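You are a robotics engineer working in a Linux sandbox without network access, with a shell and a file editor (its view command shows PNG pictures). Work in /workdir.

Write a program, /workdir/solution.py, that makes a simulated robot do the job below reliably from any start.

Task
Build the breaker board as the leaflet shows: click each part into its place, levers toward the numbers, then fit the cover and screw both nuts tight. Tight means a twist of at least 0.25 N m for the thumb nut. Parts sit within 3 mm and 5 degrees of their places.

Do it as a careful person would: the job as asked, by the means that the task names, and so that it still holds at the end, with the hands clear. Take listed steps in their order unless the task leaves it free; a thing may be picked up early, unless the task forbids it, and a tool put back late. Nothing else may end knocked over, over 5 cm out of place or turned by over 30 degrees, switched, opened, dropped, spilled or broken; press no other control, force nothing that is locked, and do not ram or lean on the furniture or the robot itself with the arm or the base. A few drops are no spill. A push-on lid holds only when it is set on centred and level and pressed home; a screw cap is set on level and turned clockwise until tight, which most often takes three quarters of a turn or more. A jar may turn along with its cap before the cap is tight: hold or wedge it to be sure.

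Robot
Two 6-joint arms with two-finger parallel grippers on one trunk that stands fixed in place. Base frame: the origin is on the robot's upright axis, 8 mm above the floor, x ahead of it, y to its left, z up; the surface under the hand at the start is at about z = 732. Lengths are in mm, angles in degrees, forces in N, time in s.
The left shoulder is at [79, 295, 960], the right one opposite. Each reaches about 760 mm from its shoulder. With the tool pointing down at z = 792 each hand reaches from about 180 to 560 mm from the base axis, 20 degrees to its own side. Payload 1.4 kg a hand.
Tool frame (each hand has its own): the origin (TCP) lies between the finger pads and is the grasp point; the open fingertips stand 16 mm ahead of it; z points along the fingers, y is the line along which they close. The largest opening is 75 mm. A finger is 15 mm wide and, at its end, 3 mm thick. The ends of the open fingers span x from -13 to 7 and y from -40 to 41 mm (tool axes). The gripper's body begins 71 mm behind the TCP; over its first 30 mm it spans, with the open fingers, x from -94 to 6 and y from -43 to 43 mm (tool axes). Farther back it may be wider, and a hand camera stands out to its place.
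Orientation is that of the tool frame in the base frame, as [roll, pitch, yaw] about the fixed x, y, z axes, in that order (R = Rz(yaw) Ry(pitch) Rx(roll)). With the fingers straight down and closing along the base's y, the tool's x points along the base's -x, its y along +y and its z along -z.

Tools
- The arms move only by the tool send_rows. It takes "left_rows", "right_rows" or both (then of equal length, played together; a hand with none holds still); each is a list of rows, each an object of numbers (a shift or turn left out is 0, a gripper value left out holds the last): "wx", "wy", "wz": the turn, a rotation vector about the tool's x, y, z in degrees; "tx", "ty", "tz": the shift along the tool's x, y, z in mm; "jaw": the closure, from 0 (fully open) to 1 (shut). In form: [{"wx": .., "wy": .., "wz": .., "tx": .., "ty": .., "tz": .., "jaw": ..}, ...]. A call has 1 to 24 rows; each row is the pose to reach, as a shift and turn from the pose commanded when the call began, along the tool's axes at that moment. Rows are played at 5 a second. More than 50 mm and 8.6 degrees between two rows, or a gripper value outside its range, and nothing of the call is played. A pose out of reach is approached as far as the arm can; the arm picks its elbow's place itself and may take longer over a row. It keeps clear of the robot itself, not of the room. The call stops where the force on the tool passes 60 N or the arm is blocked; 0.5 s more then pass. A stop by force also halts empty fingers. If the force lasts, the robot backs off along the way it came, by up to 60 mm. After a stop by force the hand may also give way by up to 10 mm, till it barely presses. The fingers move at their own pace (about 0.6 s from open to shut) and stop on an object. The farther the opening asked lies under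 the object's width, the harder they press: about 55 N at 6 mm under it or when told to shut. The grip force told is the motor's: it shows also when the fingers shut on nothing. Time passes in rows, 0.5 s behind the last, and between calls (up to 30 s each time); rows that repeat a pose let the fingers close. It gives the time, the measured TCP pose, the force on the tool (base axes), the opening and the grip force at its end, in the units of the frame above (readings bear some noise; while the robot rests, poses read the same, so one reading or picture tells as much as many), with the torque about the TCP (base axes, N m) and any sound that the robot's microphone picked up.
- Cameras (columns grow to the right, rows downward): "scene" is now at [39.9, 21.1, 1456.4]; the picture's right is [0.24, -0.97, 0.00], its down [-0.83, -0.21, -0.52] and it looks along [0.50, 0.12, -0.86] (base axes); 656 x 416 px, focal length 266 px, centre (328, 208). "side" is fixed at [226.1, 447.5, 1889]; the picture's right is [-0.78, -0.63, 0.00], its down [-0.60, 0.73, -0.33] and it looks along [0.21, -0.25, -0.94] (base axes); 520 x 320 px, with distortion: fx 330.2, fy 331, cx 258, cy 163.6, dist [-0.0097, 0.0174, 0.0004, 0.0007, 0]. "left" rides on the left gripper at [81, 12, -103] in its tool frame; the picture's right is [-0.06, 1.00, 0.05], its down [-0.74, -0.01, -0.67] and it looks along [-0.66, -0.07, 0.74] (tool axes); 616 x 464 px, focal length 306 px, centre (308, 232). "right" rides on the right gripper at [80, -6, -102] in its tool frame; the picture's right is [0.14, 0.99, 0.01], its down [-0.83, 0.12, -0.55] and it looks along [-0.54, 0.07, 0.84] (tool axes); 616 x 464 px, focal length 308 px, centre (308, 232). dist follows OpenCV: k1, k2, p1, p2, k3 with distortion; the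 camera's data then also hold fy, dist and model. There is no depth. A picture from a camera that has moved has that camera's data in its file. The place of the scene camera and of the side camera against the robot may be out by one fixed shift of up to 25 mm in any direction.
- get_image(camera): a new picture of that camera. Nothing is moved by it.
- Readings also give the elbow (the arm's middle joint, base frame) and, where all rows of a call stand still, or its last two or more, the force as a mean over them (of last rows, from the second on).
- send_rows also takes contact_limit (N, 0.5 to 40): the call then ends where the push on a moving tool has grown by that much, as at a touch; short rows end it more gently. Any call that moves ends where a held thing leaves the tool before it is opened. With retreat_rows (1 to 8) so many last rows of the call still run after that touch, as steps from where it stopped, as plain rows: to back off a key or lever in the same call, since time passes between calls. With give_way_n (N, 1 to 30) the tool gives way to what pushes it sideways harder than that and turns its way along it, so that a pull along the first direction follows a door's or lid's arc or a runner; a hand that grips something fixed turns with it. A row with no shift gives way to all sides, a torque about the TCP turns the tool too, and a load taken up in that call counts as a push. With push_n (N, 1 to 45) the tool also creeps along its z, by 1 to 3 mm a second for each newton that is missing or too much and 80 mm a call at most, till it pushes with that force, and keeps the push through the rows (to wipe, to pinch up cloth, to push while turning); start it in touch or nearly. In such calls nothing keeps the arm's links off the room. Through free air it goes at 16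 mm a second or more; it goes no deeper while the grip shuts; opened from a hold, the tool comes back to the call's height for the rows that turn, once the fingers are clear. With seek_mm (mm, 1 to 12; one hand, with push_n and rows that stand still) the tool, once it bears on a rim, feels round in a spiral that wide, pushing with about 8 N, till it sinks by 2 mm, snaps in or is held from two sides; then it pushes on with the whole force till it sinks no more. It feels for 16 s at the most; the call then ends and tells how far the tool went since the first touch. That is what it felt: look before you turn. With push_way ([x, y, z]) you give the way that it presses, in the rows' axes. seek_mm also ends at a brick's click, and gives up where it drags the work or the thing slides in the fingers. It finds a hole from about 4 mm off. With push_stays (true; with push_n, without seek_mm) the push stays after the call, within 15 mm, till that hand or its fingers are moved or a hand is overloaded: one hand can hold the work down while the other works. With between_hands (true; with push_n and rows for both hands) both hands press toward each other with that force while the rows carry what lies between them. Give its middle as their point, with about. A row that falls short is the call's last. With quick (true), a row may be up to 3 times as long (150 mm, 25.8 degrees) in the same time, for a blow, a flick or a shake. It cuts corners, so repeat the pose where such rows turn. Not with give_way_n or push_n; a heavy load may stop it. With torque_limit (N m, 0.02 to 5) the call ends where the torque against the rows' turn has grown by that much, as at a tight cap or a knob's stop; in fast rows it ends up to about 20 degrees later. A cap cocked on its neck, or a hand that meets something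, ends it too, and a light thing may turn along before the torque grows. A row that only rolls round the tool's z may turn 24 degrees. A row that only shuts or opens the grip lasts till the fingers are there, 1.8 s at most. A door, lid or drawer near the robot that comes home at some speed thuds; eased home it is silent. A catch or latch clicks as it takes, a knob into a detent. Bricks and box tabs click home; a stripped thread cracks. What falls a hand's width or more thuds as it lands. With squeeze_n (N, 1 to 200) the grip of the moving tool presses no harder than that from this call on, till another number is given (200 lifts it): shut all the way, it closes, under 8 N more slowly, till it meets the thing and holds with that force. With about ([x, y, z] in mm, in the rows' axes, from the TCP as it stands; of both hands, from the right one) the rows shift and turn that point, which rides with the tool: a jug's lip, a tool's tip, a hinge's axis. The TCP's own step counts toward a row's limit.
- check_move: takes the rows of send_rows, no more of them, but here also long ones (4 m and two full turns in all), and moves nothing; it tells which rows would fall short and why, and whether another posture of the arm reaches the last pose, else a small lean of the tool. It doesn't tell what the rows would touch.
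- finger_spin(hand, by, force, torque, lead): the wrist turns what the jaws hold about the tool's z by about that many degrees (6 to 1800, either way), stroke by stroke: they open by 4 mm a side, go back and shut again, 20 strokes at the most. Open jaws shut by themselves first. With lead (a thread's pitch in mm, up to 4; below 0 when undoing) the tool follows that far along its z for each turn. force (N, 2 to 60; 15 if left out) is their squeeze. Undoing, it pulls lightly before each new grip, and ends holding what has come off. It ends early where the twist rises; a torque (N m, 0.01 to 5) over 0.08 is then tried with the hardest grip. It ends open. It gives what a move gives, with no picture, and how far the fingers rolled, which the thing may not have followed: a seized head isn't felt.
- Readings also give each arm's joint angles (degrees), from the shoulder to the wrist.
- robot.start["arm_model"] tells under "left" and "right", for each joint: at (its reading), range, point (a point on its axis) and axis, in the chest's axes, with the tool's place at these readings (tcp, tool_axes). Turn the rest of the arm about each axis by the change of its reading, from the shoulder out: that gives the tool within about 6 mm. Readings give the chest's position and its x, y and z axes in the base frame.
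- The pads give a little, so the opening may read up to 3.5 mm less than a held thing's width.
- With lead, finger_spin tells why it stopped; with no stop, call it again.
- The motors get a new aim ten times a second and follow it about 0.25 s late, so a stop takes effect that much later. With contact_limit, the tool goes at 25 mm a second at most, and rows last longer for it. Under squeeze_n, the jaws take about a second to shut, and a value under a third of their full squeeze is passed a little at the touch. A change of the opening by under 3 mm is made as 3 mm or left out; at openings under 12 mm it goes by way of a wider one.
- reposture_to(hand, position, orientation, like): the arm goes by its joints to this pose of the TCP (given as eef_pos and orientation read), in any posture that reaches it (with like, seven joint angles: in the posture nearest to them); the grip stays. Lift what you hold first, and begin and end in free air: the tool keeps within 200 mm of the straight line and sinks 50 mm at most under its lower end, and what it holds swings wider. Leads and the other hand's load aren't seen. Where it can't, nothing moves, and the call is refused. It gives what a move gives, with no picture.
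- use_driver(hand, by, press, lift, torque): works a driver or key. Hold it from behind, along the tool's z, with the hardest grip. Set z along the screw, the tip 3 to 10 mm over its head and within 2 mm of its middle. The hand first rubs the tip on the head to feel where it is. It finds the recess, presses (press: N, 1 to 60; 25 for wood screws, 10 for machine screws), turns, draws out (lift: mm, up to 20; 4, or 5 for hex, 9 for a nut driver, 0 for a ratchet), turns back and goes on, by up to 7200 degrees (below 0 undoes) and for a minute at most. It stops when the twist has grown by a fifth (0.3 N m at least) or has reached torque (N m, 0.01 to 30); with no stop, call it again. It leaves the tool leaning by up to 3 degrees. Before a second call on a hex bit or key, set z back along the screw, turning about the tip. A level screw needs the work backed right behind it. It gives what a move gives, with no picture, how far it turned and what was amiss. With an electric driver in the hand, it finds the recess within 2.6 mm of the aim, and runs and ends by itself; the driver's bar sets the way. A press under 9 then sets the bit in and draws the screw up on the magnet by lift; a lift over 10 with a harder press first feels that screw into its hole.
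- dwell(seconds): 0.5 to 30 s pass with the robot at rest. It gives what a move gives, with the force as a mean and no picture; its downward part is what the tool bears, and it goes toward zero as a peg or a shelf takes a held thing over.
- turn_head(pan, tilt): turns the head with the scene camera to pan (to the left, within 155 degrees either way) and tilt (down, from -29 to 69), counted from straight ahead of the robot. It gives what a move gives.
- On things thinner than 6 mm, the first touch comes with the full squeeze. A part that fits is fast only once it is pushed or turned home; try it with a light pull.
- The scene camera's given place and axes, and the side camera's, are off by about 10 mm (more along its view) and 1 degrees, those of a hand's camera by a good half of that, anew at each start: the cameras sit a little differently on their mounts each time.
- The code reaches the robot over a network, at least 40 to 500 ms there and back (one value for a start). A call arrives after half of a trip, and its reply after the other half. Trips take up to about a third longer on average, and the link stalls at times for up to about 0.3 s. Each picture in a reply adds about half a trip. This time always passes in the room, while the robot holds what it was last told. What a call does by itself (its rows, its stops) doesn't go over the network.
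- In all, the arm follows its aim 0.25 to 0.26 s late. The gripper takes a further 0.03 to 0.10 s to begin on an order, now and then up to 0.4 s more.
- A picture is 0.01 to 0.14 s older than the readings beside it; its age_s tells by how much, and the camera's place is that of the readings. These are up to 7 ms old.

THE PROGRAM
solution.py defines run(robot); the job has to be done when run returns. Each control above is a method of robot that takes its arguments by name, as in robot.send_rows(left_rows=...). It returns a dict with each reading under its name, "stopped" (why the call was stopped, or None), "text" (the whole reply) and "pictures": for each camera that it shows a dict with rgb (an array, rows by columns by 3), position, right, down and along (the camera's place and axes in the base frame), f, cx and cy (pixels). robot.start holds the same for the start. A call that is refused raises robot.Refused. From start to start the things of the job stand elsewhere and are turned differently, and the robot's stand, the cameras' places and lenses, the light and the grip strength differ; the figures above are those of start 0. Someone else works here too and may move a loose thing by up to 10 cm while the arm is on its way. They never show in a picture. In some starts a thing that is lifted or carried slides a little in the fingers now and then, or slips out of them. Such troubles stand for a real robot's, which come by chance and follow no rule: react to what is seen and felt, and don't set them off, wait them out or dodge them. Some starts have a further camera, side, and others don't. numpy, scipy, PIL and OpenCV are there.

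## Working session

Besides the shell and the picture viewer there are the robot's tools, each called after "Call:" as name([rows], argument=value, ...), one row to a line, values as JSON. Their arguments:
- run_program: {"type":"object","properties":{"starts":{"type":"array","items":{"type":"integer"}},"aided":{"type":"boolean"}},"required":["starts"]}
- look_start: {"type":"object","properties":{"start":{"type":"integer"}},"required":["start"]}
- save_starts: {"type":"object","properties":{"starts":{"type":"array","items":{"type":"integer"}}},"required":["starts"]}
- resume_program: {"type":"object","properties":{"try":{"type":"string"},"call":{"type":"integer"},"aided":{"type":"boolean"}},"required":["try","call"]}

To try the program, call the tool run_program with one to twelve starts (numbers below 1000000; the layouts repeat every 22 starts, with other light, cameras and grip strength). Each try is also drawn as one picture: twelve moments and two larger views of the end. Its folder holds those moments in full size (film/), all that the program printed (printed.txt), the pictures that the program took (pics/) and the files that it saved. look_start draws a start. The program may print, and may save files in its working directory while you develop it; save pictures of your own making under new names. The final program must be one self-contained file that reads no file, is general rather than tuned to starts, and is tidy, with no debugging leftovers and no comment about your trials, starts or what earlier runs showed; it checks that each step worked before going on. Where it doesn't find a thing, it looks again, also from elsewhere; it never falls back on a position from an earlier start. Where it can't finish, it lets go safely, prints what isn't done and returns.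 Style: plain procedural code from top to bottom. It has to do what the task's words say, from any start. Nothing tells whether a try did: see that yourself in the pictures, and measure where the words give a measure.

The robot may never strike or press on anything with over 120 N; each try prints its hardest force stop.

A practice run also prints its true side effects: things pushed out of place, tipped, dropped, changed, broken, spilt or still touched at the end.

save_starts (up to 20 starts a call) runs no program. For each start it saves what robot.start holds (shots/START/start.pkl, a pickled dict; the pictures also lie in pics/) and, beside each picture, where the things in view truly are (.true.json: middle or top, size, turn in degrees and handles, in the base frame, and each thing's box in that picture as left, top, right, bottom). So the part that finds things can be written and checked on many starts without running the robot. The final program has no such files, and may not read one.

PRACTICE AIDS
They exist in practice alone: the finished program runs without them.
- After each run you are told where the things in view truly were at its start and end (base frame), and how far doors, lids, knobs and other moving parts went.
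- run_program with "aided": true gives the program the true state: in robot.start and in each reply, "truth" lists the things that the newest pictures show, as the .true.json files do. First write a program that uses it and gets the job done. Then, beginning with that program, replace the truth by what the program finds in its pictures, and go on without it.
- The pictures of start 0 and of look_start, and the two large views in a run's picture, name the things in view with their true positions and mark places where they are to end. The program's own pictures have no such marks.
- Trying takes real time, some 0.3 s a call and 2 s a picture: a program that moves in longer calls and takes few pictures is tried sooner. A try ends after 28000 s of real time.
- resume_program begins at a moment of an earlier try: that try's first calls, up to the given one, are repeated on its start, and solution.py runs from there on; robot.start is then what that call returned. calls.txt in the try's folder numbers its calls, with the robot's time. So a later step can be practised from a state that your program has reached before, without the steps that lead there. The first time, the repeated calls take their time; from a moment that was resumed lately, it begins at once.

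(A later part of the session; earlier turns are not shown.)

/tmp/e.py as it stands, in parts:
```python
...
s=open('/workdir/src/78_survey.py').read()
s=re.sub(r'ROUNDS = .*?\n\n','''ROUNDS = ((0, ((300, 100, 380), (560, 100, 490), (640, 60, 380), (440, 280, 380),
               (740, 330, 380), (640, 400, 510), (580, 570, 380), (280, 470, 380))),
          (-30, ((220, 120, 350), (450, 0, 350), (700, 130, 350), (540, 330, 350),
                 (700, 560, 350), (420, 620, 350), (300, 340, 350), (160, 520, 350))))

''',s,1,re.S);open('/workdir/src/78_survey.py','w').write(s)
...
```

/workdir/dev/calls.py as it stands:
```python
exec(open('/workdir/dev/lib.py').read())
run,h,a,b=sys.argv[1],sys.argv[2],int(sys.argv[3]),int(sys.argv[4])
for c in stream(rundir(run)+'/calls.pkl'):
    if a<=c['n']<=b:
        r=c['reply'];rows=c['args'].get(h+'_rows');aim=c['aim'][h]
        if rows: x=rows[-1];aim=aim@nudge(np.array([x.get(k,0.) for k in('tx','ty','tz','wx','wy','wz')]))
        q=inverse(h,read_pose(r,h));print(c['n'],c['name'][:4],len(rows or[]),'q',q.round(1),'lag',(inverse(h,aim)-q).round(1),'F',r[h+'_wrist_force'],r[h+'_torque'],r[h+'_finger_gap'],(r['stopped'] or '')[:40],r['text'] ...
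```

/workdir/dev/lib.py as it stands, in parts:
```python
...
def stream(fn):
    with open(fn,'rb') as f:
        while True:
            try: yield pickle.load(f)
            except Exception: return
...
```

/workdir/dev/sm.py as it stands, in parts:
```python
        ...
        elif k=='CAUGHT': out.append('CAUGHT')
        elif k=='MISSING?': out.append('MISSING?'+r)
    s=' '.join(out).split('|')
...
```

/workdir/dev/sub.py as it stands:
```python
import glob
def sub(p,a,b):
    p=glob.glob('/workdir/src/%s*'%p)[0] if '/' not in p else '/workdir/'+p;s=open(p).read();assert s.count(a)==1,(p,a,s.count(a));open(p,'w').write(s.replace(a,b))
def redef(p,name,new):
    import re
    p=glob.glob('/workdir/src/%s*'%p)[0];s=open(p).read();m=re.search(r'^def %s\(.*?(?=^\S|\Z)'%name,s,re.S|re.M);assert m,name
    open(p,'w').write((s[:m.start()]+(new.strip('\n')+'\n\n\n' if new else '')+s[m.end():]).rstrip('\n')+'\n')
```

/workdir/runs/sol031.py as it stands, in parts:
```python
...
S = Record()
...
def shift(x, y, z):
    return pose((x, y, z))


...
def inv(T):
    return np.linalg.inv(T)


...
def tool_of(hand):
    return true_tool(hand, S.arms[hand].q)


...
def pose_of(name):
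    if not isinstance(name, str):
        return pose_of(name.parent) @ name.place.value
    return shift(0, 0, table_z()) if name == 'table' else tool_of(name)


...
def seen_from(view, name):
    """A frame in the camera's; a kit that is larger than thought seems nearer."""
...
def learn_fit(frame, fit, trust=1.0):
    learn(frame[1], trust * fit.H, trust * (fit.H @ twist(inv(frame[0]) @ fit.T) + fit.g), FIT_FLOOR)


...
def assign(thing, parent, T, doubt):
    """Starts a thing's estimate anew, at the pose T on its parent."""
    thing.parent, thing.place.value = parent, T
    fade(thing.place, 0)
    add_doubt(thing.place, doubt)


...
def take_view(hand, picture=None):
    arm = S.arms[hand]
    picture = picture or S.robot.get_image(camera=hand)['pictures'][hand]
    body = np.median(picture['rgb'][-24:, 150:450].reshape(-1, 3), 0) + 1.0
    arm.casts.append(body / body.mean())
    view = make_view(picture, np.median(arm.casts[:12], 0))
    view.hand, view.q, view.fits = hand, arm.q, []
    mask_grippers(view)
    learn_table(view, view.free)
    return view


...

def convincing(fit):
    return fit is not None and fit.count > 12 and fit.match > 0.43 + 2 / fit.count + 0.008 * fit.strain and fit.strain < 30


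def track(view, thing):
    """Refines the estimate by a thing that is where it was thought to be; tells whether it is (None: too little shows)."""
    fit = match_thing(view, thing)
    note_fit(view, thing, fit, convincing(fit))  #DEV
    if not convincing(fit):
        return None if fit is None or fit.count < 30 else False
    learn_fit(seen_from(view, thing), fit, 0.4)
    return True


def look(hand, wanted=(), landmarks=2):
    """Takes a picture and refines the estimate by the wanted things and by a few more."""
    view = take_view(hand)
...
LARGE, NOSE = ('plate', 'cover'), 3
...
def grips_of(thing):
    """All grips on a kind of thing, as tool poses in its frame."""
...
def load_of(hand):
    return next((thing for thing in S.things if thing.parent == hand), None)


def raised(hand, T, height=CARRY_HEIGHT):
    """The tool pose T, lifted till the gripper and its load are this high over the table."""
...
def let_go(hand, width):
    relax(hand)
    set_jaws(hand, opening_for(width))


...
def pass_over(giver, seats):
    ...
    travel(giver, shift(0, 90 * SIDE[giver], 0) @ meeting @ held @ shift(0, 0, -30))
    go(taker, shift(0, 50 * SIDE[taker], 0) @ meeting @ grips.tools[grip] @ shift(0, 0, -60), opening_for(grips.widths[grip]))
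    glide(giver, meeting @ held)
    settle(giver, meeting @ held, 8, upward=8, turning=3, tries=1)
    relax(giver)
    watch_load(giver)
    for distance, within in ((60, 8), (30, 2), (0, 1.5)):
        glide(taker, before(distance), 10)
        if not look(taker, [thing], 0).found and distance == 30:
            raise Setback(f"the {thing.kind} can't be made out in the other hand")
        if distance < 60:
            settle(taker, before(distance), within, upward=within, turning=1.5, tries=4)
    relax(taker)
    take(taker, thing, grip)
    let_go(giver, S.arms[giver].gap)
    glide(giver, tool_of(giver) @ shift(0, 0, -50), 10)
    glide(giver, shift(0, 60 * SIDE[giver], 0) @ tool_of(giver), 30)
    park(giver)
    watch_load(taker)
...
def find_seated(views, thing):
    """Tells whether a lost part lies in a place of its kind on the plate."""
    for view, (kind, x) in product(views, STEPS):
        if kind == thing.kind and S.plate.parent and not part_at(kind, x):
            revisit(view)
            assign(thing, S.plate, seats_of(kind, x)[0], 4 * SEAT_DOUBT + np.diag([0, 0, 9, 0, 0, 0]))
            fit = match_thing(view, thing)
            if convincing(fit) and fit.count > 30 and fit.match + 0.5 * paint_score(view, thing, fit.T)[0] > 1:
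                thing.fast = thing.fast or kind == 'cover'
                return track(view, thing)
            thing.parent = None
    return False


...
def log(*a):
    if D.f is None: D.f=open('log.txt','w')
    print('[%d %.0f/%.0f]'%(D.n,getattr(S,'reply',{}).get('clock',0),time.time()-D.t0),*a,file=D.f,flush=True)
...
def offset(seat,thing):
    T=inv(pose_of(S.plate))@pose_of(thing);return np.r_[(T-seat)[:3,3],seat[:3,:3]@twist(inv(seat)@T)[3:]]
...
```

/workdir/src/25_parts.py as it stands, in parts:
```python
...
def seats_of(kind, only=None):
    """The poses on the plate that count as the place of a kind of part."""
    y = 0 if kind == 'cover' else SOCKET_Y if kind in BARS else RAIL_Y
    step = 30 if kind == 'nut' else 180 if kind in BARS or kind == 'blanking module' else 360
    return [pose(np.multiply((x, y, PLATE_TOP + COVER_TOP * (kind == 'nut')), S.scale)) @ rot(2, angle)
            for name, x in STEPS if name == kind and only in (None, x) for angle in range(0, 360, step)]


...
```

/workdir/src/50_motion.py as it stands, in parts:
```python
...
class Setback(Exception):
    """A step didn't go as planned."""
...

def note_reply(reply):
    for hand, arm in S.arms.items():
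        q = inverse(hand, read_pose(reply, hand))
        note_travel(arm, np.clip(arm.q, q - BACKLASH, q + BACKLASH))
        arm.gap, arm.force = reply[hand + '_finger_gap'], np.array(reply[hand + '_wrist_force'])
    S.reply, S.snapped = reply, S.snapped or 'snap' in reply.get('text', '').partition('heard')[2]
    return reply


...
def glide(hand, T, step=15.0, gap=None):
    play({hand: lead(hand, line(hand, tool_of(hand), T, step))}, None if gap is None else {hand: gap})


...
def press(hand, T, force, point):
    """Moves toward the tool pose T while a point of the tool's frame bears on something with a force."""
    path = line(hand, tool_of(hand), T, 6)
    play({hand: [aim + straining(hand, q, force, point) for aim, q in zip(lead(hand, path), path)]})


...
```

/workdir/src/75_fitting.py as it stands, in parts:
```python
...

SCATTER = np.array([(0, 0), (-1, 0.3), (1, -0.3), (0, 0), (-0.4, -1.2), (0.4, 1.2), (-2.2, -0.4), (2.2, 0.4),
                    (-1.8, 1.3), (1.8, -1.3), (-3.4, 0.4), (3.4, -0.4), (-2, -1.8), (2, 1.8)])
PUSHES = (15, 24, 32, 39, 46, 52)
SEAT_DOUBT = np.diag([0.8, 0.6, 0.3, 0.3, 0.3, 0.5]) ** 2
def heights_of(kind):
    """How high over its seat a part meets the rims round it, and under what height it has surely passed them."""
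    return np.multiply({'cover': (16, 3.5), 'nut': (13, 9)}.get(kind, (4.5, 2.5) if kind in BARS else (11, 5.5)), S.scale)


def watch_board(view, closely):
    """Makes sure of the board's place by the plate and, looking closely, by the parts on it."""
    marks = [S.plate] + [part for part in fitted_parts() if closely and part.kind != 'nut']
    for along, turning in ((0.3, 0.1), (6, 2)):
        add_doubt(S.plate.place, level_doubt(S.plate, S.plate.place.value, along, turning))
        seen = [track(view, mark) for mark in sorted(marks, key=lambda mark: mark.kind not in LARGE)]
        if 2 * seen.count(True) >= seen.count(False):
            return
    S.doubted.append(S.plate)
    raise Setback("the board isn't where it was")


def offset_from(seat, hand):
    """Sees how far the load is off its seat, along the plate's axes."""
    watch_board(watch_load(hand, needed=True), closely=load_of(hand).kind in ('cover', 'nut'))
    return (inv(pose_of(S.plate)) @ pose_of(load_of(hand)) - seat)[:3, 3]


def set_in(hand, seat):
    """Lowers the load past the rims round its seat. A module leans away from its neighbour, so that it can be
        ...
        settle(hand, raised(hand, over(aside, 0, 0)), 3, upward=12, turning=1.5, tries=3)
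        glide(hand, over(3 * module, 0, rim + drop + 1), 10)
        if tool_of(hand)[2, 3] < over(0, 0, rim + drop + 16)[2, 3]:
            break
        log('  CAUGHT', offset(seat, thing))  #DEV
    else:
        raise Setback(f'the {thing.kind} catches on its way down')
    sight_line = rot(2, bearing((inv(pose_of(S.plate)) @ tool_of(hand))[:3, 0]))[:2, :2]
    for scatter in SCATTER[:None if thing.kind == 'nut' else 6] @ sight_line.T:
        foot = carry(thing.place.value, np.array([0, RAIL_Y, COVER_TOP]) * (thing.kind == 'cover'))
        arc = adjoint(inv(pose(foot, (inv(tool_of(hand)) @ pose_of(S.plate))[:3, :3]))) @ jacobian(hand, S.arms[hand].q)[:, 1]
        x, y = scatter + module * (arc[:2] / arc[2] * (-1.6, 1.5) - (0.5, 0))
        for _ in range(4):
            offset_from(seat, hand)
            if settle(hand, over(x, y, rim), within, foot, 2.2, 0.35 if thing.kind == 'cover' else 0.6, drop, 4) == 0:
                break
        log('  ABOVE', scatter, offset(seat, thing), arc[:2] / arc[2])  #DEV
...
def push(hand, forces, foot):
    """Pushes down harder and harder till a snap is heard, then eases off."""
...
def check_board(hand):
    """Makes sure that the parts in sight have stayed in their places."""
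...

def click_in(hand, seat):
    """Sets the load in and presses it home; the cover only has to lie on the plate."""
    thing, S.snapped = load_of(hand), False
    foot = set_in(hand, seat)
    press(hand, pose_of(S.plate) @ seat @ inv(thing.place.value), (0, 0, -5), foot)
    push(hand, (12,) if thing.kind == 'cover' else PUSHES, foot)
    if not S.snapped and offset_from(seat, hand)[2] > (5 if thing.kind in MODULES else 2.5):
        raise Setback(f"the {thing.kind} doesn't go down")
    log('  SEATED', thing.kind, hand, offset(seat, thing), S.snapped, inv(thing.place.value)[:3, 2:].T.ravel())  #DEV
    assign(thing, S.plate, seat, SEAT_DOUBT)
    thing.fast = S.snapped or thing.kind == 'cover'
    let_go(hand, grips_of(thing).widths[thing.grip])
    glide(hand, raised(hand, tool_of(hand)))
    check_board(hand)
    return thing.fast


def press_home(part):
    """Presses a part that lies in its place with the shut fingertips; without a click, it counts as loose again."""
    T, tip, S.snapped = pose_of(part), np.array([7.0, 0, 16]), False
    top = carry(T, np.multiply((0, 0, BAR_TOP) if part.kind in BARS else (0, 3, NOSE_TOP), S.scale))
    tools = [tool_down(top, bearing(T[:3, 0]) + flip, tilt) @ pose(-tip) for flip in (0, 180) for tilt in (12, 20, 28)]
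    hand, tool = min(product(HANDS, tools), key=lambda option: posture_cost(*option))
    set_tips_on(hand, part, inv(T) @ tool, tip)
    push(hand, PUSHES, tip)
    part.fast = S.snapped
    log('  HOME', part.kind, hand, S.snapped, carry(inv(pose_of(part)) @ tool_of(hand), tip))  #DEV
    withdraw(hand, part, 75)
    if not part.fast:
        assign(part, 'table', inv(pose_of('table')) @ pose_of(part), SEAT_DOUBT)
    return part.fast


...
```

```bash
cd /workdir && python3 dev/calls.py 032_start80 right 528 562 | cut -c1-170 | sed -E 's/ +/ /g'; awk -F'[][ ]' '$2>=528 && $2<=620' runs/032_start80/log.txt | grep -E "ABOVE|DOWN|SEATED|HOME|guess|SETB|FOUND|PLAN" | cut -c1-150; cat > /tmp/h.py <<'E'
exec(open('/workdir/dev/lib.py').read())
import collections,re
C=collections.Counter()
for d in glob.glob('/workdir/runs/03*'):
    for c in stream(d+'/calls.pkl'):
        for l in c['reply']['text'].split('\n'):
            if 'heard' in l: C[re.sub(r'[\d.]+','#',l)]+=1
for k,v in C.most_common(): print(v,k)
print(c['reply'].keys())
E
python3 /tmp/h.py
```

```text
528 send 3 q [ 46.1 29.5 17.6 26.3 22.5 -49.6] lag [ 0.2 1.9 1.8 -0.7 -1.9 0.6] F [2.1, 0.1, 7.1] [-0.02, 0.09, 0.1] 40.9 
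530 send 5 q [ 48.2 31.5 13.4 31. 18.9 -48.8] lag [ 0.6 2.6 -0.2 2. -2.4 0.8] F [-5.5, -7.4, 4.9] [0.72, -0.3, -0.03] 40.8 
531 send 5 q [ 48.1 31.5 13.4 30.9 19. -48.9] lag [-0.1 3.2 0.7 1.4 -0.9 0. ] F [-3.5, -4.3, 10.6] [0.47, -0.27, -0.12] 40.8 
532 send 5 q [ 48. 31.6 13.5 31. 18.8 -48.8] lag [-0.1 5.7 2.3 3.1 -2.1 -0.1] F [-4.7, -3.4, 17.6] [0.37, -0.26, -0.04] 40.8 
533 send 5 q [ 48. 32.1 13.9 31.2 18.7 -48.9] lag [-0.1 7.5 3.4 4.4 -3.4 -0.1] F [-2.0, -2.4, 25.4] [0.64, -0.33, -0.02] 40.8 
534 send 5 q [ 48. 32.4 13.9 31.4 18.6 -48.9] lag [ 0. 9.2 4.7 5.7 -4.4 -0.1] F [-4.5, -3.1, 30.7] [0.65, -0.24, -0.03] 40.8 
535 send 5 q [ 48. 32.6 13.8 31.6 18.5 -49. ] lag [-0. 11. 6.1 6.8 -5.6 -0.1] F [-2.6, -3.0, 37.9] [0.69, -0.25, -0.01] 40.8 
536 send 5 q [ 48.1 32.6 14. 31.5 18.4 -49. ] lag [-0.2 12.7 7.1 8.1 -6.4 -0.2] F [-5.5, -3.7, 43.5] [0.68, -0.25, 0.02] 40.8 
537 send 8 q [ 47.8 31.4 13.3 30.9 19.3 -48.8] lag [ 0.1 -0.1 -0.4 -0. 0.1 0.1] F [-4.3, -3.8, 0.1] [0.17, -0.76, -0.23] 40.8 
539 send 3 q [ 47.8 31.4 13.3 31. 19.3 -48.8] lag [ 0.1 -0.1 -0.5 0.2 0.1 -0. ] F [-2.6, -2.7, 0.1] [0.22, -0.43, -0.07] 40.8 
540 send 1 q [ 47.8 31.4 13.3 30.9 19.3 -48.8] lag [ 0.1 -0.1 -0.5 0.2 0.1 -0. ] F [-0.7, -0.3, -0.2] [0.04, -0.04, -0.02] 61.8 
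541 send 6 q [ 47.7 27. 6.8 42.5 19.3 -49. ] lag [ 0.1 -2.2 -0.9 1. 0.1 0.2] F [0.4, 0.8, -3.2] [0.03, -0.12, -0.01] 61.8 
543 send 24 q [-17.1 5.1 11. 73.6 0.9 -1.4] lag [-0.5 -1.4 1.1 1.2 -0.8 1.1] F [6.5, -0.8, 2.4] [0.09, -0.13, 0.05] 61.8 
544 send 4 q [-20.1 4.3 11.3 75.2 0.1 1.2] lag [-0.4 -1.5 1. 1. -0.8 0.5] F [6.5, -1.5, 1.1] [0.05, -0.08, 0.09] 61.8 
545 send 0 q [-20. 4.2 11.3 75.2 0. 1.3] lag [-0.5 -1.5 1. 1. -0.7 0.5] F [5.3, -1.8, 2.4] [0.04, -0.14, 0.06] 61.8 
546 send 0 q [-20. 4.3 11.2 75.2 0. 1.3] lag [-0.5 -1.5 1. 1. -0.7 0.5] F [5.5, -1.3, 1.1] [0.07, -0.12, 0.12] 61.8 
548 send 0 q [-20. 4.2 11.3 75.2 0. 1.3] lag [-0.5 -1.5 1. 1. -0.7 0.5] F [6.8, -1.0, 2.0] [0.05, -0.13, 0.08] 61.8 
550 send 0 q [-20. 4.2 11.3 75.2 0. 1.3] lag [-0.5 -1.5 1. 1. -0.7 0.5] F [6.5, -1.3, 1.6] [0.04, -0.11, 0.06] 61.8 
552 send 0 q [-20. 4.2 11.3 75.2 0. 1.3] lag [-0.5 -1.5 1. 1. -0.7 0.5] F [6.6, -2.1, 1.5] [0.09, -0.15, 0.07] 61.8 
553 send 0 q [-20. 4.2 11.3 75.2 0. 1.3] lag [-0.5 -1.5 1. 1. -0.7 0.5] F [5.6, -0.9, 2.4] [0.02, -0.11, 0.08] 61.8 
554 send 0 q [-20. 4.2 11.3 75.2 0. 1.3] lag [-0.5 -1.5 1. 1. -0.7 0.5] F [5.2, -1.7, 0.6] [0.03, -0.15, 0.07] 61.8 
555 send 0 q [-20. 4.2 11.3 75.2 0. 1.3] lag [-0.5 -1.5 1. 1. -0.7 0.5] F [5.9, -1.8, 1.6] [0.08, -0.16, 0.04] 61.8 
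556 send 0 q [-20. 4.2 11.3 75.2 0. 1.3] lag [-0.5 -1.5 1. 1. -0.7 0.5] F [5.5, -1.4, 1.1] [0.05, -0.13, 0.05] 61.8 
557 send 0 q [-20. 4.2 11.3 75.2 0. 1.3] lag [-0.5 -1.5 1. 1. -0.7 0.5] F [6.3, -1.8, 2.2] [0.04, -0.11, 0.06] 61.8 
558 send 0 q [-20. 4.2 11.3 75.2 0. 1.3] lag [-0.5 -1.5 1. 1. -0.7 0.5] F [6.0, -2.0, 1.1] [0.08, -0.13, 0.05] 61.8 
559 send 0 q [-20. 4.2 11.3 75.2 0. 1.3] lag [-0.5 -1.5 1. 1. -0.7 0.5] F [5.8, -1.3, 1.5] [0.06, -0.14, 0.06] 61.8 
560 send 0 q [-20. 4.2 11.3 75.2 0. 1.3] lag [-0.5 -1.5 1. 1. -0.7 0.5] F [5.3, -1.6, 2.1] [0.06, -0.11, 0.07] 61.8 
561 send 0 q [-20. 4.2 11.3 75.2 0. 1.3] lag [-0.5 -1.5 1. 1. -0.7 0.5] F [6.2, -1.4, 1.0] [0.12, -0.14, 0.08] 61.8 
562 send 0 q [-20. 4.2 11.3 75.2 0. 1.3] lag [-0.5 -1.5 1. 1. -0.7 0.5] F [5.8, -1.6, 0.9] [0.04, -0.13, 0.08] 61.8 
[529 1032/1201]   DOWN surge arrester right 2.5 [-0.95  0.14  1.46 -0.51  4.83 -0.33]
[538 1050/1227]   SEATED surge arrester right [-0.84 -0.14  1.   -0.28  0.59 -0.2 ] False [-0.38  0.   -0.92  8.54  0.05 61.2 ]
[562 1099/1270]   HOME surge arrester left False [ 0.46  2.86 62.13]
[565 1103/1274] PLAN sura!l15:3 q[-47  28  17  31  -8  31] at[310  27] toFalse
[582 1129/1299] SETBACK the surge arrester can't be made out in the fingers
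[602 1164/1344] SETBACK the surge arrester isn't where it was
[612 1179/1356]     guess 173 surge arrester w0.71 m0.39 p0.69 sh1.00 n139
[614 1186/1364]     guess 174 surge arrester w0.76 m0.43 p0.70 sh1.00 n156
[616 1195/1373]     guess 175 surge arrester w1.15 m0.77 p0.81 sh1.00 n139
[616 1195/1373] FOUND []
[616 1195/1373] PLAN sura!l0:5 q[-20  48 -15  56   0 -33] at[442 132] toFalse
[618 1204/1379] SETBACK the surge arrester isn't where it was
136 heard: snap
1 heard: thud
dict_keys(['stopped', 'text', 'clock', 'left_eef_pos', 'left_orientation', 'left_wrist_force', 'left_mean force', 'left_torque', 'left_finger_gap', 'left_grip_force', 'left_joint angles', 'left_elbow', 'right_eef_pos', 'right_orientation', 'right_wrist_force', 'right_mean force', 'right_torque', 'right_finger_gap', 'right_grip_force', 'right_joint angles', 'right_elbow', "left joints allow a turn about the tool's z of", 'chest position', 'chest axes', 'head pan, tilt'])
```

```bash
cd /workdir && for r in 83 85; do grep -B2 "made out in the other" runs/032_start$r/log.txt | grep fit | cut -c1-110; done;  awk -F'[][ ]' '$2>=380 && $2<=540' runs/032_start83/log.txt | grep -E "DOWN|SEATED|HOME|guess|SETB|FOUND|PLAN|held|press" | cut -c1-130;  awk -F'[][ ]' '$2>=1198 && $2<=1340' runs/032_start83/log.txt | grep -E "^.120[012]|DOWN|SEATED|HOME|guess|SETB|FOUND|PLAN|held|press" | cut -c1-130
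```

```text
[175 362/525]     fit 60 neutral bar no m0.27 n56 s2.2 [-2.   2.7 -2.4 -0.5  0.1  0.5]
[177 365/529]     fit 61 neutral bar no m0.36 n52 s2.9 [-1.9  3.3 -2.7 -0.6  0.1  0.6]
[217 438/618]     fit 70 neutral bar no m0.37 n57 s3.7 [-2.   4.5 -1.9 -0.2  0.   1.4]
[219 441/622]     fit 71 neutral bar no m0.43 n50 s5.0 [-1.9  4.8 -2.8 -0.5  0.1  1.5]
[261 518/699]     fit 80 neutral bar no m0.19 n70 s0.5 [ 1.1 -0.9  1.4  0.1 -0.  -0. ]
[263 521/702]     fit 81 neutral bar no m0.32 n48 s2.9 [-2.1  3.6 -2.5 -0.2  0.1  0.3]
[304 597/784]     fit 90 neutral bar no m0.21 n53 s1.1 [-1.7  1.5 -2.2 -0.   0.2  0. ]
[306 600/788]     fit 91 neutral bar no m0.36 n48 s2.8 [-1.6  3.3 -2.8 -0.5  0.2  0.3]
[166 303/442]     fit 51 neutral bar no m0.38 n80 s1.1 [ 2.3  0.6 -1.6  0.2  0.  -0. ]
[168 305/447]     fit 52 neutral bar no m0.38 n85 s1.8 [ 2.   0.7 -2.9  0.1  0.   0.4]
[261 454/630]     fit 75 earth bar no m0.43 n66 s0.9 [-0.8  1.3 -2.1 -0.   0.2 -0. ]
[263 456/634]     fit 76 earth bar no m0.44 n63 s2.4 [-0.6  1.8 -3.1  0.7  0.2 -0.7]
[387 746/948]   held [-0.55 -0.25  1.35  0.67 -0.54  1.32]
[402 769/977]   DOWN neutral bar right 0 [ 0.43  0.18  3.24 -0.4   0.44 -0.29]
[415 787/1000]   DOWN neutral bar right 0 [-1.92  0.41  4.82 -0.28  0.6  -0.13]
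[428 804/1022]   DOWN neutral bar right 0 [ 0.14  0.51  3.69 -0.34  0.14 -0.4 ]
[448 831/1056]   DOWN neutral bar right 0 [-1.78  1.98  5.66  0.17 -0.11 -0.23]
[459 846/1076]   DOWN neutral bar right 0 [-0.35  0.42  3.84 -0.24 -0.1  -0.3 ]
[467 856/1091]   DOWN neutral bar right 0 [ 0.03  0.55  3.54 -0.57 -0.19 -0.57]
[469 861/1095] SETBACK the neutral bar won't go into its place
[488 893/1131] SETBACK the neutral bar isn't where it was
[498 907/1142]     guess 140 neutral bar w0.53 m0.37 p0.38 sh1.00 n135
[500 912/1147]     guess 141 neutral bar w0.97 m0.70 p0.61 sh1.00 n165
[502 920/1154]     guess 142 neutral bar w1.07 m0.77 p0.65 sh1.00 n164
[502 920/1157]     guess 142 neutral bar w1.08 m0.77 p0.66 sh1.00 n164
[502 920/1161]     guess 142 neutral bar w1.08 m0.78 p0.65 sh1.00 n164
[502 920/1161] FOUND []
[502 920/1161] PLAN neul!r23:7 q[20 49 -2 21  1 -2] at[ 516 -129] toFalse
[515 949/1188]   held [ 0.55  0.03  1.47 -0.11  0.2  -0.1 ]
[532 975/1219]   DOWN neutral bar right 0 [ 0.09 -0.29  0.17  0.1  -0.27  0.15]
[534 979/1223]   SEATED neutral bar right [ 0.04 -0.23  0.19  0.12 -0.25  0.15] True [-0.39  0.01 -0.92  3.45  0.17 26.11]
[538 984/1229] PLAN earb!r15:22 q[-20  59 -23  38  -4  17] at[ 513 -460] toFalse
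[1200 2118/2432]     fit 328 cover OK m0.87 n141 s0.3 [ 0.1 -0.  -0.2  0.1  0.1 -0.2]
[1200 2118/2432]     fit 328 plate OK m0.69 n25 s0.7 [ 0.2 -0.2  0.1 -0.1 -0.2 -0.5]
[1200 2118/2432]     fit 328 main switch None
[1200 2118/2432]     fit 328 earth leakage unit OK m0.86 n26 s2.6 [-0.6 -0.8  1.1 -0.6  0.  -0.1]
[1200 2118/2432]     fit 328 surge arrester OK m0.61 n31 s0.7 [-0.   0.7  0.4 -0.4  0.1 -0.2]
[1200 2118/2432]     fit 328 geyser breaker OK m0.66 n27 s0.5 [ 0.   0.4  0.  -0.3 -0.1  0.2]
[1200 2118/2432]     fit 328 plug breaker OK m0.63 n30 s0.2 [-0.2  0.4 -0.  -0.2 -0.   0.1]
[1200 2118/2432]     fit 328 plug breaker OK m0.62 n29 s0.1 [-0.   0.1 -0.2 -0.  -0.1  0.2]
[1200 2118/2432]     fit 328 stove breaker OK m0.71 n30 s0.2 [ 0.1  0.3  0.1 -0.1 -0.1  0.2]
[1200 2118/2432]     fit 328 neutral bar None
[1200 2118/2432]     fit 328 earth bar None
[1200 2118/2432]     fit 328 light breaker OK m0.84 n32 s0.7 [ 0.7 -0.2 -0.   0.4  0.  -0. ]
[1200 2118/2432]     fit 328 light breaker OK m0.74 n25 s0.4 [ 0.5 -0.   0.2  0.2  0.1  0.1]
[1200 2118/2432]     fit 328 blanking module OK m0.98 n12 s0.1 [ 0.4  0.1  0.2 -0.   0.   0. ]
[1200 2118/2432]   settle [ 0.2 -0.   0.7 -0.4 -0.  -0.2] [ 0.24  0.29 -0.18  0.09 -0.04 -0.09]
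[1202 2122/2437]     fit 329 cover OK m0.84 n141 s0.1 [ 0.1  0.1 -0.1  0.1  0.  -0.1]
[1202 2122/2437]     fit 329 plate None
[1202 2122/2437]     fit 329 main switch None
[1202 2122/2437]     fit 329 earth leakage unit no m0.27 n89 s0.8 [-0.7  0.5  1.4  0.   0.  -0.1]
[1202 2122/2438]     fit 329 surge arrester no m0.34 n68 s1.1 [-0.7 -0.9  1.  -0.1 -0.1 -0.2]
[1202 2122/2438]     fit 329 geyser breaker no m0.42 n70 s1.2 [-0.8 -0.9  0.8  0.1 -0.1 -0.2]
[1202 2122/2438]     fit 329 plug breaker OK m0.47 n58 s0.8 [-0.6 -1.1  0.5 -0.  -0.1 -0.1]
[1202 2122/2438]     fit 329 plug breaker no m0.44 n27 s0.3 [ 0.4 -0.  -0.  -0.2  0.  -0.2]
[1202 2122/2438]     fit 329 stove breaker no m0.25 n66 s0.5 [-0.6  0.2  0.8 -0.  -0.1 -0. ]
[1202 2122/2438]     fit 329 neutral bar None
[1202 2122/2438]     fit 329 earth bar None
[1202 2122/2438]     fit 329 light breaker None
[1202 2122/2438]     fit 329 light breaker None
[1202 2122/2438]     fit 329 blanking module None
[1202 2122/2438]     fit 329 plate None
[1202 2122/2438]     fit 329 main switch None
[1202 2122/2438]     fit 329 earth leakage unit no m0.27 n89 s0.6 [-0.4  1.4  1.1  0.   0.1 -0.2]
[1202 2122/2438]     fit 329 surge arrester no m0.35 n69 s0.2 [-0.2 -0.3  0.3 -0.1 -0.1 -0.8]
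[1202 2122/2438]     fit 329 geyser breaker no m0.43 n68 s0.2 [-0.4 -0.1  0.5  0.  -0.  -0.9]
[1202 2122/2439]     fit 329 plug breaker OK m0.49 n54 s0.1 [-0.2  0.   0.2 -0.   0.  -0.5]
[1202 2122/2439]     fit 329 plug breaker no m0.42 n28 s0.7 [ 0.5  0.1 -0.1 -0.2  0.  -0.5]
[1202 2122/2439]     fit 329 stove breaker no m0.25 n65 s0.6 [-0.7  0.1  0.9  0.   0.   0.2]
[1202 2122/2439]     fit 329 neutral bar None
[1202 2122/2439]     fit 329 earth bar None
[1202 2122/2439]     fit 329 light breaker None
[1202 2122/2439]     fit 329 light breaker None
[1202 2122/2439]     fit 329 blanking module None
[1202 2122/2439] SETBACK the board isn't where it was
[1293 2359/2799]     guess 367 plate w1.01 m0.71 p0.80 sh0.73 n670
[1293 2359/2807] FOUND []
[1293 2359/2807] PLAN cov!l22:10 q[ 12  23  30  25  19 -60] at[422 390] toFalse
[1307 2411/2843]   held [-0.17 -0.09  0.27  0.53 -1.11 -0.07]
[1331 2454/2898]   DOWN cover left 0 [-0.62 -0.1  -0.39 -0.08  0.37  0.09]
[1333 2459/2905]   press 12 [-0.2  1.1  3.3] False
[1335 2461/2910]   SEATED cover left [ 0.11  0.44 -0.66  0.15 -0.11  0.09] False [ 0.37  0.   -0.93 -3.61 34.8  65.39]
[1339 2467/2925] PLAN nut!r0:8 q[-4 24 44 20  0 69] at[ 318 -280] toFalse
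```

```bash
cd /workdir && python3 dev/show.py 032_start83 1.5 4 200,60,420,300 61 81 && cp v/a.png v/b.png && python3 dev/show.py 032_start85 1.5 4 200,60,420,300 52 76 && cp v/a.png v/c.png && python3 dev/show.py 032_start83 0.535 4 328 329 112 367 && python3 -c "
import cv2,numpy as np
a,b,c=[cv2.imread('v/%s.png'%n) for n in 'abc']
t=np.hstack([b[:,:660],c[:,:660]]);w=min(t.shape[1],a.shape[1]);cv2.imwrite('v/a.png',np.vstack([t[:,:w],a[:,:w]]))"; cat src/30_vision.py
```

```text
# ---------------------------------------------------------------- pictures

def told_pose(picture):
    axes = np.c_[picture['right'], picture['down'], picture['along']]
    return pose(picture['position'], Rotation.from_matrix(axes).as_matrix())


def make_view(picture, white):
    """A picture with its colour cast taken out, and the camera's data."""
    rgb = cv2.GaussianBlur(picture['rgb'].astype(np.float32), (0, 0), 0.6)
    burnt = ramp(rgb.min(2, keepdims=True), 205, 245)
    rgb = (rgb / (white * (1 - burnt) + burnt)).astype(np.float32)
    hue, saturation, value = cv2.split(cv2.cvtColor(cv2.GaussianBlur(rgb, (0, 0), 0.6), cv2.COLOR_RGB2HSV))
    return Record(rgb=rgb, hue=hue, saturation=saturation * value / (value + 4), value=value, maps={},
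                  told=told_pose(picture), f=picture['f'],
                  centre=np.array([picture['cx'], picture['cy']]) - 0.5, free=np.ones(value.shape, np.float32),
                  table=(30.0, 0.38, 110.0))


def project(view, points):
    return view.f * points[..., :2] / np.maximum(points[..., 2:], 5) + view.centre


def sample(image, pixels):
    pixels = np.asarray(pixels, np.float32)
    grid = pixels if pixels.ndim == 3 else pixels[None]
    out = cv2.remap(image, np.ascontiguousarray(grid), None, cv2.INTER_LINEAR)
    return out if pixels.ndim == 3 else out[0]


def fill(image, pixels, value):
    hull = cv2.convexHull(np.round(np.clip(pixels, -4000, 4000) * 16).astype(np.int32))
    cv2.fillConvexPoly(image, hull, value, cv2.LINE_8, 4)


def learn_table(view, where):
    chosen = (where > 0) & (np.abs(wrap(view.hue - 32)) < 35) & (view.saturation > 0.12)
    if chosen.sum() > 500:
        hue, saturation, value = (layer[chosen][::7] for layer in (view.hue, view.saturation, view.value))
        view.table = (float(np.median(wrap(hue))), float(np.median(saturation)), float(np.median(value)))
    view.maps = {}


def likeness(view, paint):
    """How well each pixel fits a paint, from 0 to 1."""
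    if paint in view.maps:
        return view.maps[paint]
    name, sat = PAINTS[paint], view.saturation
    table_hue, table_sat, table_value = view.table
    light = view.value / table_value

    def tint(hue, width, pale, full):
        return ramp(np.abs(wrap(view.hue - hue)), width + 7, width) * ramp(sat, pale, full)

    strong = max(table_sat + 0.08, 0.46)
    plain = ramp(sat * ramp(np.abs(wrap(view.hue - table_hue)), 90, 40), 0.75 * table_sat, 0.35 * table_sat)
    plain = plain * ramp(sat, 0.40, 0.24)
    if name == 'table':
        out = tint(table_hue, 22, 0.35 * table_sat, 0.75 * table_sat) * ramp(sat, table_sat + 0.3, table_sat + 0.14)
    elif name == 'grey':
        out = plain * ramp(light, 0.42, 0.65)
    elif name == 'white':
        out = plain * ramp(light, 0.5, 1.35)
    elif name == 'slate':
        out = plain * ramp(light, 0.3, 0.6)
    elif name == 'steel':
        out = plain * ramp(light, 0.25, 0.5)
    elif name == 'black':
        out = ramp(light, 0.75, 0.4) * ramp(sat * light, 0.17, 0.08)
    elif name in ('brass', 'brass top'):
        out = tint(42, 24, 0.2, 0.35) * ramp(sat * view.hue - table_sat * table_hue, -9, 10)
    elif name == 'hole':
        out = ramp(view.value / (cv2.morphologyEx(view.value, cv2.MORPH_CLOSE, np.ones((21, 21))) + 1), 1.15, 0.6)
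    else:
        out = tint(*{'red': (0, 15, strong, strong + 0.14), 'orange': (22, 8, strong, strong + 0.16),
                     'yellow': (49, 11, strong, strong + 0.16), 'green': (132, 30, 0.22, 0.4),
                     'blue': (222, 17, 0.3, 0.48), 'purple': (272, 19, 0.24, 0.4)}[name])
    view.maps[paint] = out.astype(np.float32)
    return view.maps[paint]


def soft_likeness(view, paint, blur):
    if (paint, blur) not in view.maps:
        width = (2 * blur + 1,) * 2
        view.maps[paint, blur] = cv2.blur(cv2.blur(likeness(view, paint), width), width)
    return view.maps[paint, blur]


def facing_edges(shape, eye):
    """Edge points that the shape itself doesn't hide: rows, places, the way across and the paints on both sides."""
    E = shape.edges
    sight = unit(E[:, :3] - eye)
    first, second = (sight * E[:, 6:9]).sum(1) < 0, (sight * E[:, 9:12]).sum(1) < 0
    rows = np.flatnonzero(first | second | ~E[:, 6:9].any(1))
    E, sight, crease = E[rows], sight[rows], (first & second)[rows]
    outward = unit(E[:, 6:9] + E[:, 9:12])
    across = unit(np.cross(E[:, 3:6], sight))
    across *= np.where((across * outward).sum(1) < 0, -1, 1)[:, None]
    X = E[:, :3] + E[:, 12:13] * np.where(crease[:, None], outward, across)
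    if shape.low is None:
        return rows, X, across, np.outer(shape.paint, np.ones(len(X), int))
    aside = across * (0.2 + 0.45 * E[:, 12:13])
    depth, solid, face = (a.reshape(2, -1) for a in cast(shape, eye, np.r_[X - aside, X + aside] - eye))
    depth = (depth - 1) * size(X - eye)
    paint = np.where(solid < 0, 0, shape.paint[solid])
    slack = 1.5 + 1.5 * E[:, 12]
    keep = (solid == E[:, 13]).any(0) & (depth.min(0) > -slack) & (solid[0] >= 0)
    keep &= (paint[0] != paint[1]) | (face[0] != face[1]) | (np.abs(depth[0] - depth[1]) > 4 * slack)
    keep &= ~(crease & (solid[0] == solid[1]) & (E[:, 12] > 0.7)) & (paint != PAINTS.index('black')).any(0)
    return rows[keep], X[keep], across[keep], paint[:, keep]


def visible_edges(view, shape, T, others=(), masked=True):
    """The shape's edges that show at the pose T in the camera's frame; others may hide them."""
    rows, X, across, paint = facing_edges(shape, inv(T)[:3, 3] / S.scale)
    Y = carry(T, X * S.scale)
    pixel = project(view, Y)
    keep = (Y[:, 2] > 30) & (np.abs(pixel - view.centre) < view.centre - 3).all(1)
    if masked and keep.any():
        keep &= sample(view.free, pixel) > 0.99
    for other, place in others:
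        if keep.any():
            back = inv(place)
            keep[keep] = cast(other, back[:3, 3] / S.scale, Y[keep] @ back[:3, :3].T / S.scale)[0] > 0.995
    X, Y, pixel = X[keep] * S.scale, Y[keep], pixel[keep]
    normal = across[keep] @ T[:3, :3].T
    slope = across[keep] * (view.f / Y[:, 2] / size(normal[:, :2]))[:, None]
    return Record(rows=rows[keep], X=X, Y=Y, pixel=pixel, normal=unit(normal[:, :2]), paint=paint[:, keep],
                  J=np.c_[slope, np.radians(np.cross(X, slope))])


def edge_points(view, edges, reach):
    """For each edge, its likeliest offsets in pixels and how much each counts."""
    steps = np.arange(-reach - 2, reach + 2.01, 0.5)
    grid = edges.pixel[:, None] + steps[:, None] * edges.normal[:, None]
    along = edges.normal[:, None, ::-1] * [1, -1]
    colour = sum(sample(view.rgb, grid + k * along) for k in (-1, 0, 1)) / 3
    rise = size(colour[:, 2:] - colour[:, :-2])
    fit = np.zeros((2,) + grid.shape[:2])
    for paint in np.unique(edges.paint):
        rows = (edges.paint == paint).any(0)
        values = sample(likeness(view, paint), grid[rows])
        for side in (0, 1):
            fit[side, edges.paint[side] == paint] = values[edges.paint[side, rows] == paint]
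    outside = edges.paint[1] == 0
    fit[1, outside] = np.maximum(fit[1, outside], 1 - 0.7 * fit[0, outside])
    before, peak, after = rise[:, 2:-4], rise[:, 3:-3], rise[:, 4:-2]
    value = colour.mean(2)
    contrast = peak / (value[:, 4:-4] + 25)
    worth = ramp(contrast, 0.015, 0.09) * (0.2 + 0.8 * fit[0, :, :-8]) * (0.2 + 0.8 * fit[1, :, 8:])
    shade = np.select([edges.paint == PAINTS.index('black'), edges.paint == PAINTS.index('white')], [-1, 1])
    wrong = (shade[1] - shade[0])[:, None] * (value[:, 5:-3] - value[:, 3:-5]) < 0
    worth *= np.where(wrong, np.where(outside[:, None], 0.6, 0.05), 1) * (peak >= before) * (peak > after)
    worth *= sample(view.free, grid[:, 4:-4]) > 0.99
    offset = steps[4:-4] + np.clip(0.25 * (before - after) / np.minimum(before - 2 * peak + after, -1e-6), -0.3, 0.3)
    best = np.argsort(-worth * (1 - 0.4 * np.abs(offset) / reach), 1)[:, :2 + reach // 3]
    return np.take_along_axis(offset, best, 1), np.take_along_axis(worth, best, 1)


def rough_fit(view, shape, T, doubt, others=()):
    """Searches the poses that the doubt (a twist's covariance) allows for the best match of paints."""
    values, vectors = np.linalg.eigh(doubt)
    root = vectors * np.sqrt(np.maximum(values, 1e-12))
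    tries = S.random.normal(size=(1200, 6)) * 1.25
    tries[0] = 0
    best, blur = np.zeros(6), None
    for _ in range(6):
        now = T @ nudge(root @ best)
        edges = visible_edges(view, shape, now, others, masked=False)
        rows = np.flatnonzero(edges.paint[0] != edges.paint[1])
        if len(rows) < 8:
            break
        rows = S.random.permutation(rows)[:150]
        X, Y, normal, paints = edges.X[rows], edges.Y[rows], edges.normal[rows], edges.paint[:, rows]
        if blur is None:
            blur = min(np.median(size(edges.J @ root)) / 2.5, np.ptp(edges.pixel, axis=0).min() / 8, 7)
        width = int(max(1, round(blur)))
        moves = [project(view, carry(now @ nudge(0.01 * way), X)) - edges.pixel[rows] for way in root.T]
        pixel = (project(view, Y) + np.tensordot(tries - best, 100 * np.array(moves), 1)).astype(np.float32)
        gain = np.zeros(pixel.shape[:2], np.float32)
        for paint in np.unique(paints):
            use = (paints == paint).any(0)
            step = (normal[use] * (width + 0.7) * np.where(paints[0, use] == paint, -1, 1)[:, None]).astype(np.float32)
            image = soft_likeness(view, paint, width)
            gain[:, use] += sample(image, pixel[:, use] + step) - sample(image, pixel[:, use] - step)
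        free = sample(view.free, pixel)
        score = (gain * free + 0.15 * (1 - free)).mean(1) - 0.004 * (tries ** 2).sum(1)
        elite = tries[np.argsort(-score)[:25]]
        best = elite[0]
        spread = np.linalg.cholesky(np.cov(elite.T) + 1e-5 * np.eye(6))
        tries = elite[S.random.integers(0, 25, 400) ** 2 // 25] + 0.6 * S.random.normal(size=(400, 6)) @ spread.T
        tries[0] = best
        blur *= 0.65
    return T @ nudge(root @ best)


def fine_fit(view, shape, T, expected, doubt, others=()):
    """Draws the shape's edges onto the picture's. Gives the pose, what the edges tell and how many agree."""
    doubt = doubt + 1e-8 * np.eye(6)
    prior = inv(doubt)
    for reach, starts, widths in ((8, 24, (3.0, 2.2, 1.6, 1.2, 1.2)), (3, 1, (1.2, 0.9, 0.7, 0.7))):
        edges = visible_edges(view, shape, T, others)
        if len(edges.rows) < 10:
            return None
        offsets, worth = edge_points(view, edges, reach)
        each, off = np.arange(len(offsets)), twist(inv(expected) @ T)
        steps = S.random.normal(size=(starts, 6)) @ np.linalg.cholesky(doubt).T
        steps *= np.minimum(1, np.linspace(0, reach, starts) / np.abs(steps @ edges.J.T).max(1))[:, None]
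        trust = 4 / (1 + len(each) / 60)
        for width in widths:
            weights = worth / (1 + ((offsets - (steps @ edges.J.T)[..., None]) / width) ** 2) ** 2
            choice, weight = weights.argmax(2), weights.max(2)
            H, g = trust * (edges.J.T * weight[:, None]) @ edges.J, trust * (weight * offsets[each, choice]) @ edges.J
            steps = np.linalg.solve(H + prior, (g - prior @ off)[..., None])[..., 0]
        best = np.argmax(trust * weight.sum(1) - 0.5 * ((steps + off) @ prior * (steps + off)).sum(1))
        step, choice, weight, H, g = (rows[best] for rows in (steps, choice, weight, H, g))
        T = T @ nudge(step)
    miss = offsets[each, choice] - edges.J @ step
    agree = ramp(worth[each, choice], 0.05, 0.4) * ramp(np.abs(miss), 1.6, 0.7)
    telling = np.where(edges.paint[0] != edges.paint[1], 1, 0.3)
    off = twist(inv(expected) @ T)
    return Record(T=T, scale=S.scale, H=H, g=g - H @ step, match=agree @ telling / telling.sum(), count=telling.sum(),
                  strain=off @ prior @ off, edges=edges, weight=weight)


def fit_shape(view, shape, T, doubt, others=(), good=0.7):
    """The best fit near the pose T in the camera's frame, or None where too little shows."""
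    fits = [fine_fit(view, shape, T, T, doubt, others)]
    for _ in range(2):
        if fits[-1] is not None and fits[-1].match > good:
            break
        fits.append(fine_fit(view, shape, rough_fit(view, shape, T, doubt, others), T, doubt, others))
        good -= 0.1
    fits = [fit for fit in fits if fit is not None]
    return max(fits, key=lambda fit: fit.match * fit.count / (fit.count + 10) - 0.002 * fit.strain, default=None)
```

View /workdir/v/a.png

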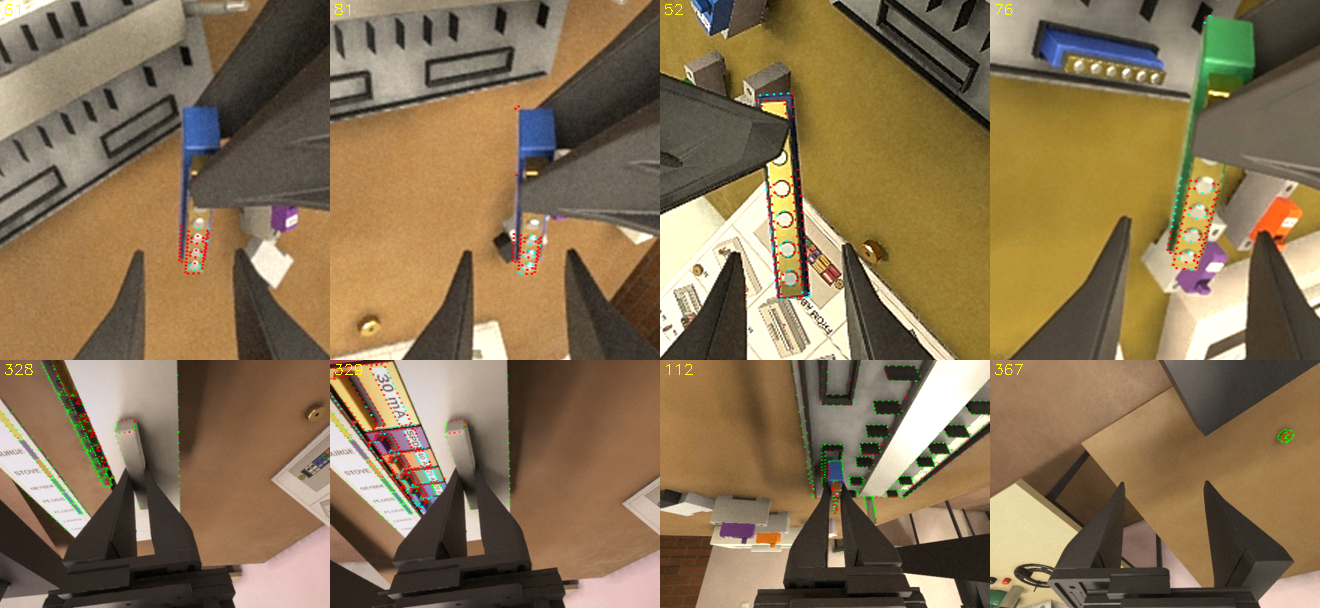

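```bash
cd /workdir && cat > /tmp/ed.py <<'E'
exec(open('dev/sub.py').read())
sub('40','''def convincing(fit):
    return fit is not None and fit.count > 12 and fit.match > 0.43 +''','''def convincing(fit, least=0.43):
    return fit is not None and fit.count > 12 and fit.match > least +''')
sub('40',"def track(view, thing):","def track(view, thing, least=0.43):")
sub('40',"fit, convincing(fit))  #DEV\n    if not convincing(fit):","fit, convincing(fit, least))  #DEV\n    if not convincing(fit, least):")
sub('40',"picture or S.robot.get_image(camera=hand)['pictures'][hand]","picture or listen(S.robot.get_image(camera=hand))['pictures'][hand]")
sub('50',"def note_reply(reply):",'''def listen(reply):
    S.snapped = S.snapped or 'snap' in reply.get('text', '').partition('heard')[2]
    if 'heard' in reply.get('text', '') and 'clock' not in reply: log('HEARD in picture')  #DEV
    return reply


def note_reply(reply):''')
sub('50',"""    S.reply, S.snapped = reply, S.snapped or 'snap' in reply.get('text', '').partition('heard')[2]
    return reply""","""    S.reply = reply
    return listen(reply)""")
sub('70','''        if not look(taker, [thing], 0).found and distance == 30:
            raise Setback(f"the {thing.kind} can't be made out in the other hand")
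''','''        track(look(taker, landmarks=0), thing, 0.25)
''')
sub('75','''        seen = [track(view, mark) for mark in sorted(marks, key=lambda mark: mark.kind not in LARGE)]
        if 2 * seen.count(True) >= seen.count(False):
''','''        large = [track(view, mark) for mark in marks if mark.kind in LARGE]
        if any([track(view, mark) for mark in marks if mark.kind not in LARGE] + large) or False not in large:
''')
sub('75','''SCATTER = np.array([(0, 0), (-1, 0.3), (1, -0.3), (0, 0), (-0.4, -1.2), (0.4, 1.2), (-2.2, -0.4), (2.2, 0.4),
                    (-1.8, 1.3), (1.8, -1.3), (-3.4, 0.4), (3.4, -0.4), (-2, -1.8), (2, 1.8)])''','''SCATTER = np.array([(0, 0), (-1, 0.3), (1, -0.3), (-2.2, -0.4), (2.2, 0.4), (-0.4, -1.2), (0.4, 1.2), (0, 0),
                    (-3.4, 0.4), (3.4, -0.4), (-1.8, 1.3), (1.8, -1.3), (-2, -1.8), (2, 1.8)])''')
sub('75',"SCATTER[:None if thing.kind == 'nut' else 6]","SCATTER[:5 if module else None]")
redef('75','click_in','''def click_in(hand, seat):
    """Sets the load in and presses it home; the cover only has to lie on the plate. A part that wasn't heard
    to click has to stand a light pull, and is pressed once more."""
    thing, S.snapped = load_of(hand), False
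    foot = set_in(hand, seat)
    press(hand, pose_of(S.plate) @ seat @ inv(thing.place.value), (0, 0, -5), foot)
    push(hand, (12,) if thing.kind == 'cover' else PUSHES, foot)
    home, thing.fast = tool_of(hand), S.snapped or thing.kind == 'cover'
    if thing.kind == 'cover' and offset_from(seat, hand)[2] > 2.5:
        raise Setback("the cover doesn't lie on the plate")
    if not thing.fast:
        glide(hand, shift(0, 0, 10) @ home, 4)
        if offset_from(seat, hand)[2] > 5:
            raise Setback(f"the {thing.kind} didn't click")
        glide(hand, home, 4)
    log('  SEATED', thing.kind, hand, offset(seat, thing), S.snapped, inv(thing.place.value)[:3, 2:].T.ravel())  #DEV
    assign(thing, S.plate, seat, SEAT_DOUBT)
    let_go(hand, grips_of(thing).widths[thing.grip])
    glide(hand, raised(hand, tool_of(hand)))
    check_board(hand)
    return thing.fast
''')
sub('75','''with the shut fingertips; without a click, it counts as loose again."""''','''with the shut fingertips, till it clicks or shows that it can't sink."""''')
sub('75','''    part.fast = S.snapped
''','''    part.fast = True
''')
sub('75','''    if not part.fast:
        assign(part, 'table', inv(pose_of('table')) @ pose_of(part), SEAT_DOUBT)
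    return part.fast
''','''    return True
''')
sub('78','''                thing.fast = thing.fast or kind == 'cover'
                return track(view, thing)
''','''                learn_fit(seen_from(view, thing), fit, 0.4)
                thing.fast = thing.fast or kind == 'cover'
                if thing.place.value[2, 3] > seats_of(kind, x)[0][2, 3] + heights_of(kind)[1] and not thing.fast:
                    assign(thing, 'table', inv(pose_of('table')) @ pose_of(thing), 4 * SEAT_DOUBT)
                return True
''')
sub('78','''"""Tells whether a lost part lies in a place of its kind on the plate."""''','''"""Tells whether a lost part lies in a place of its kind on the plate; one that rests on the rims counts as loose."""''')
E
python3 /tmp/ed.py; sed -i "s/        elif k=='MISSING?'/        elif k=='HEARD': out.append('HEARD')\n        elif k=='MISSING?'/" dev/sm.py; awk -F'[][ ]' '$2>=1203 && $2<=1240' runs/032_start83/log.txt | grep -o -E "^.[0-9]+|fit [0-9]+ [a-z]+" | uniq | tr '\n' ' ' | cut -c1-900
```

```text
[1211 fit 330 cover [1213 fit 331 plate [1213 fit 331 cover [1213 [1214 [1215 [1220 fit 332 plate [1220 fit 332 cover [1224 fit 333 cover [1228 fit 335 cover [1228 fit 335 nut [1230 fit 336 cover [1232 fit 337 cover [1234 fit 338 cover [1234 fit 338 nut [1236 fit 339 cover [1238 fit 340 cover [1238 fit 340 nut [1240 fit 341 cover 
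```

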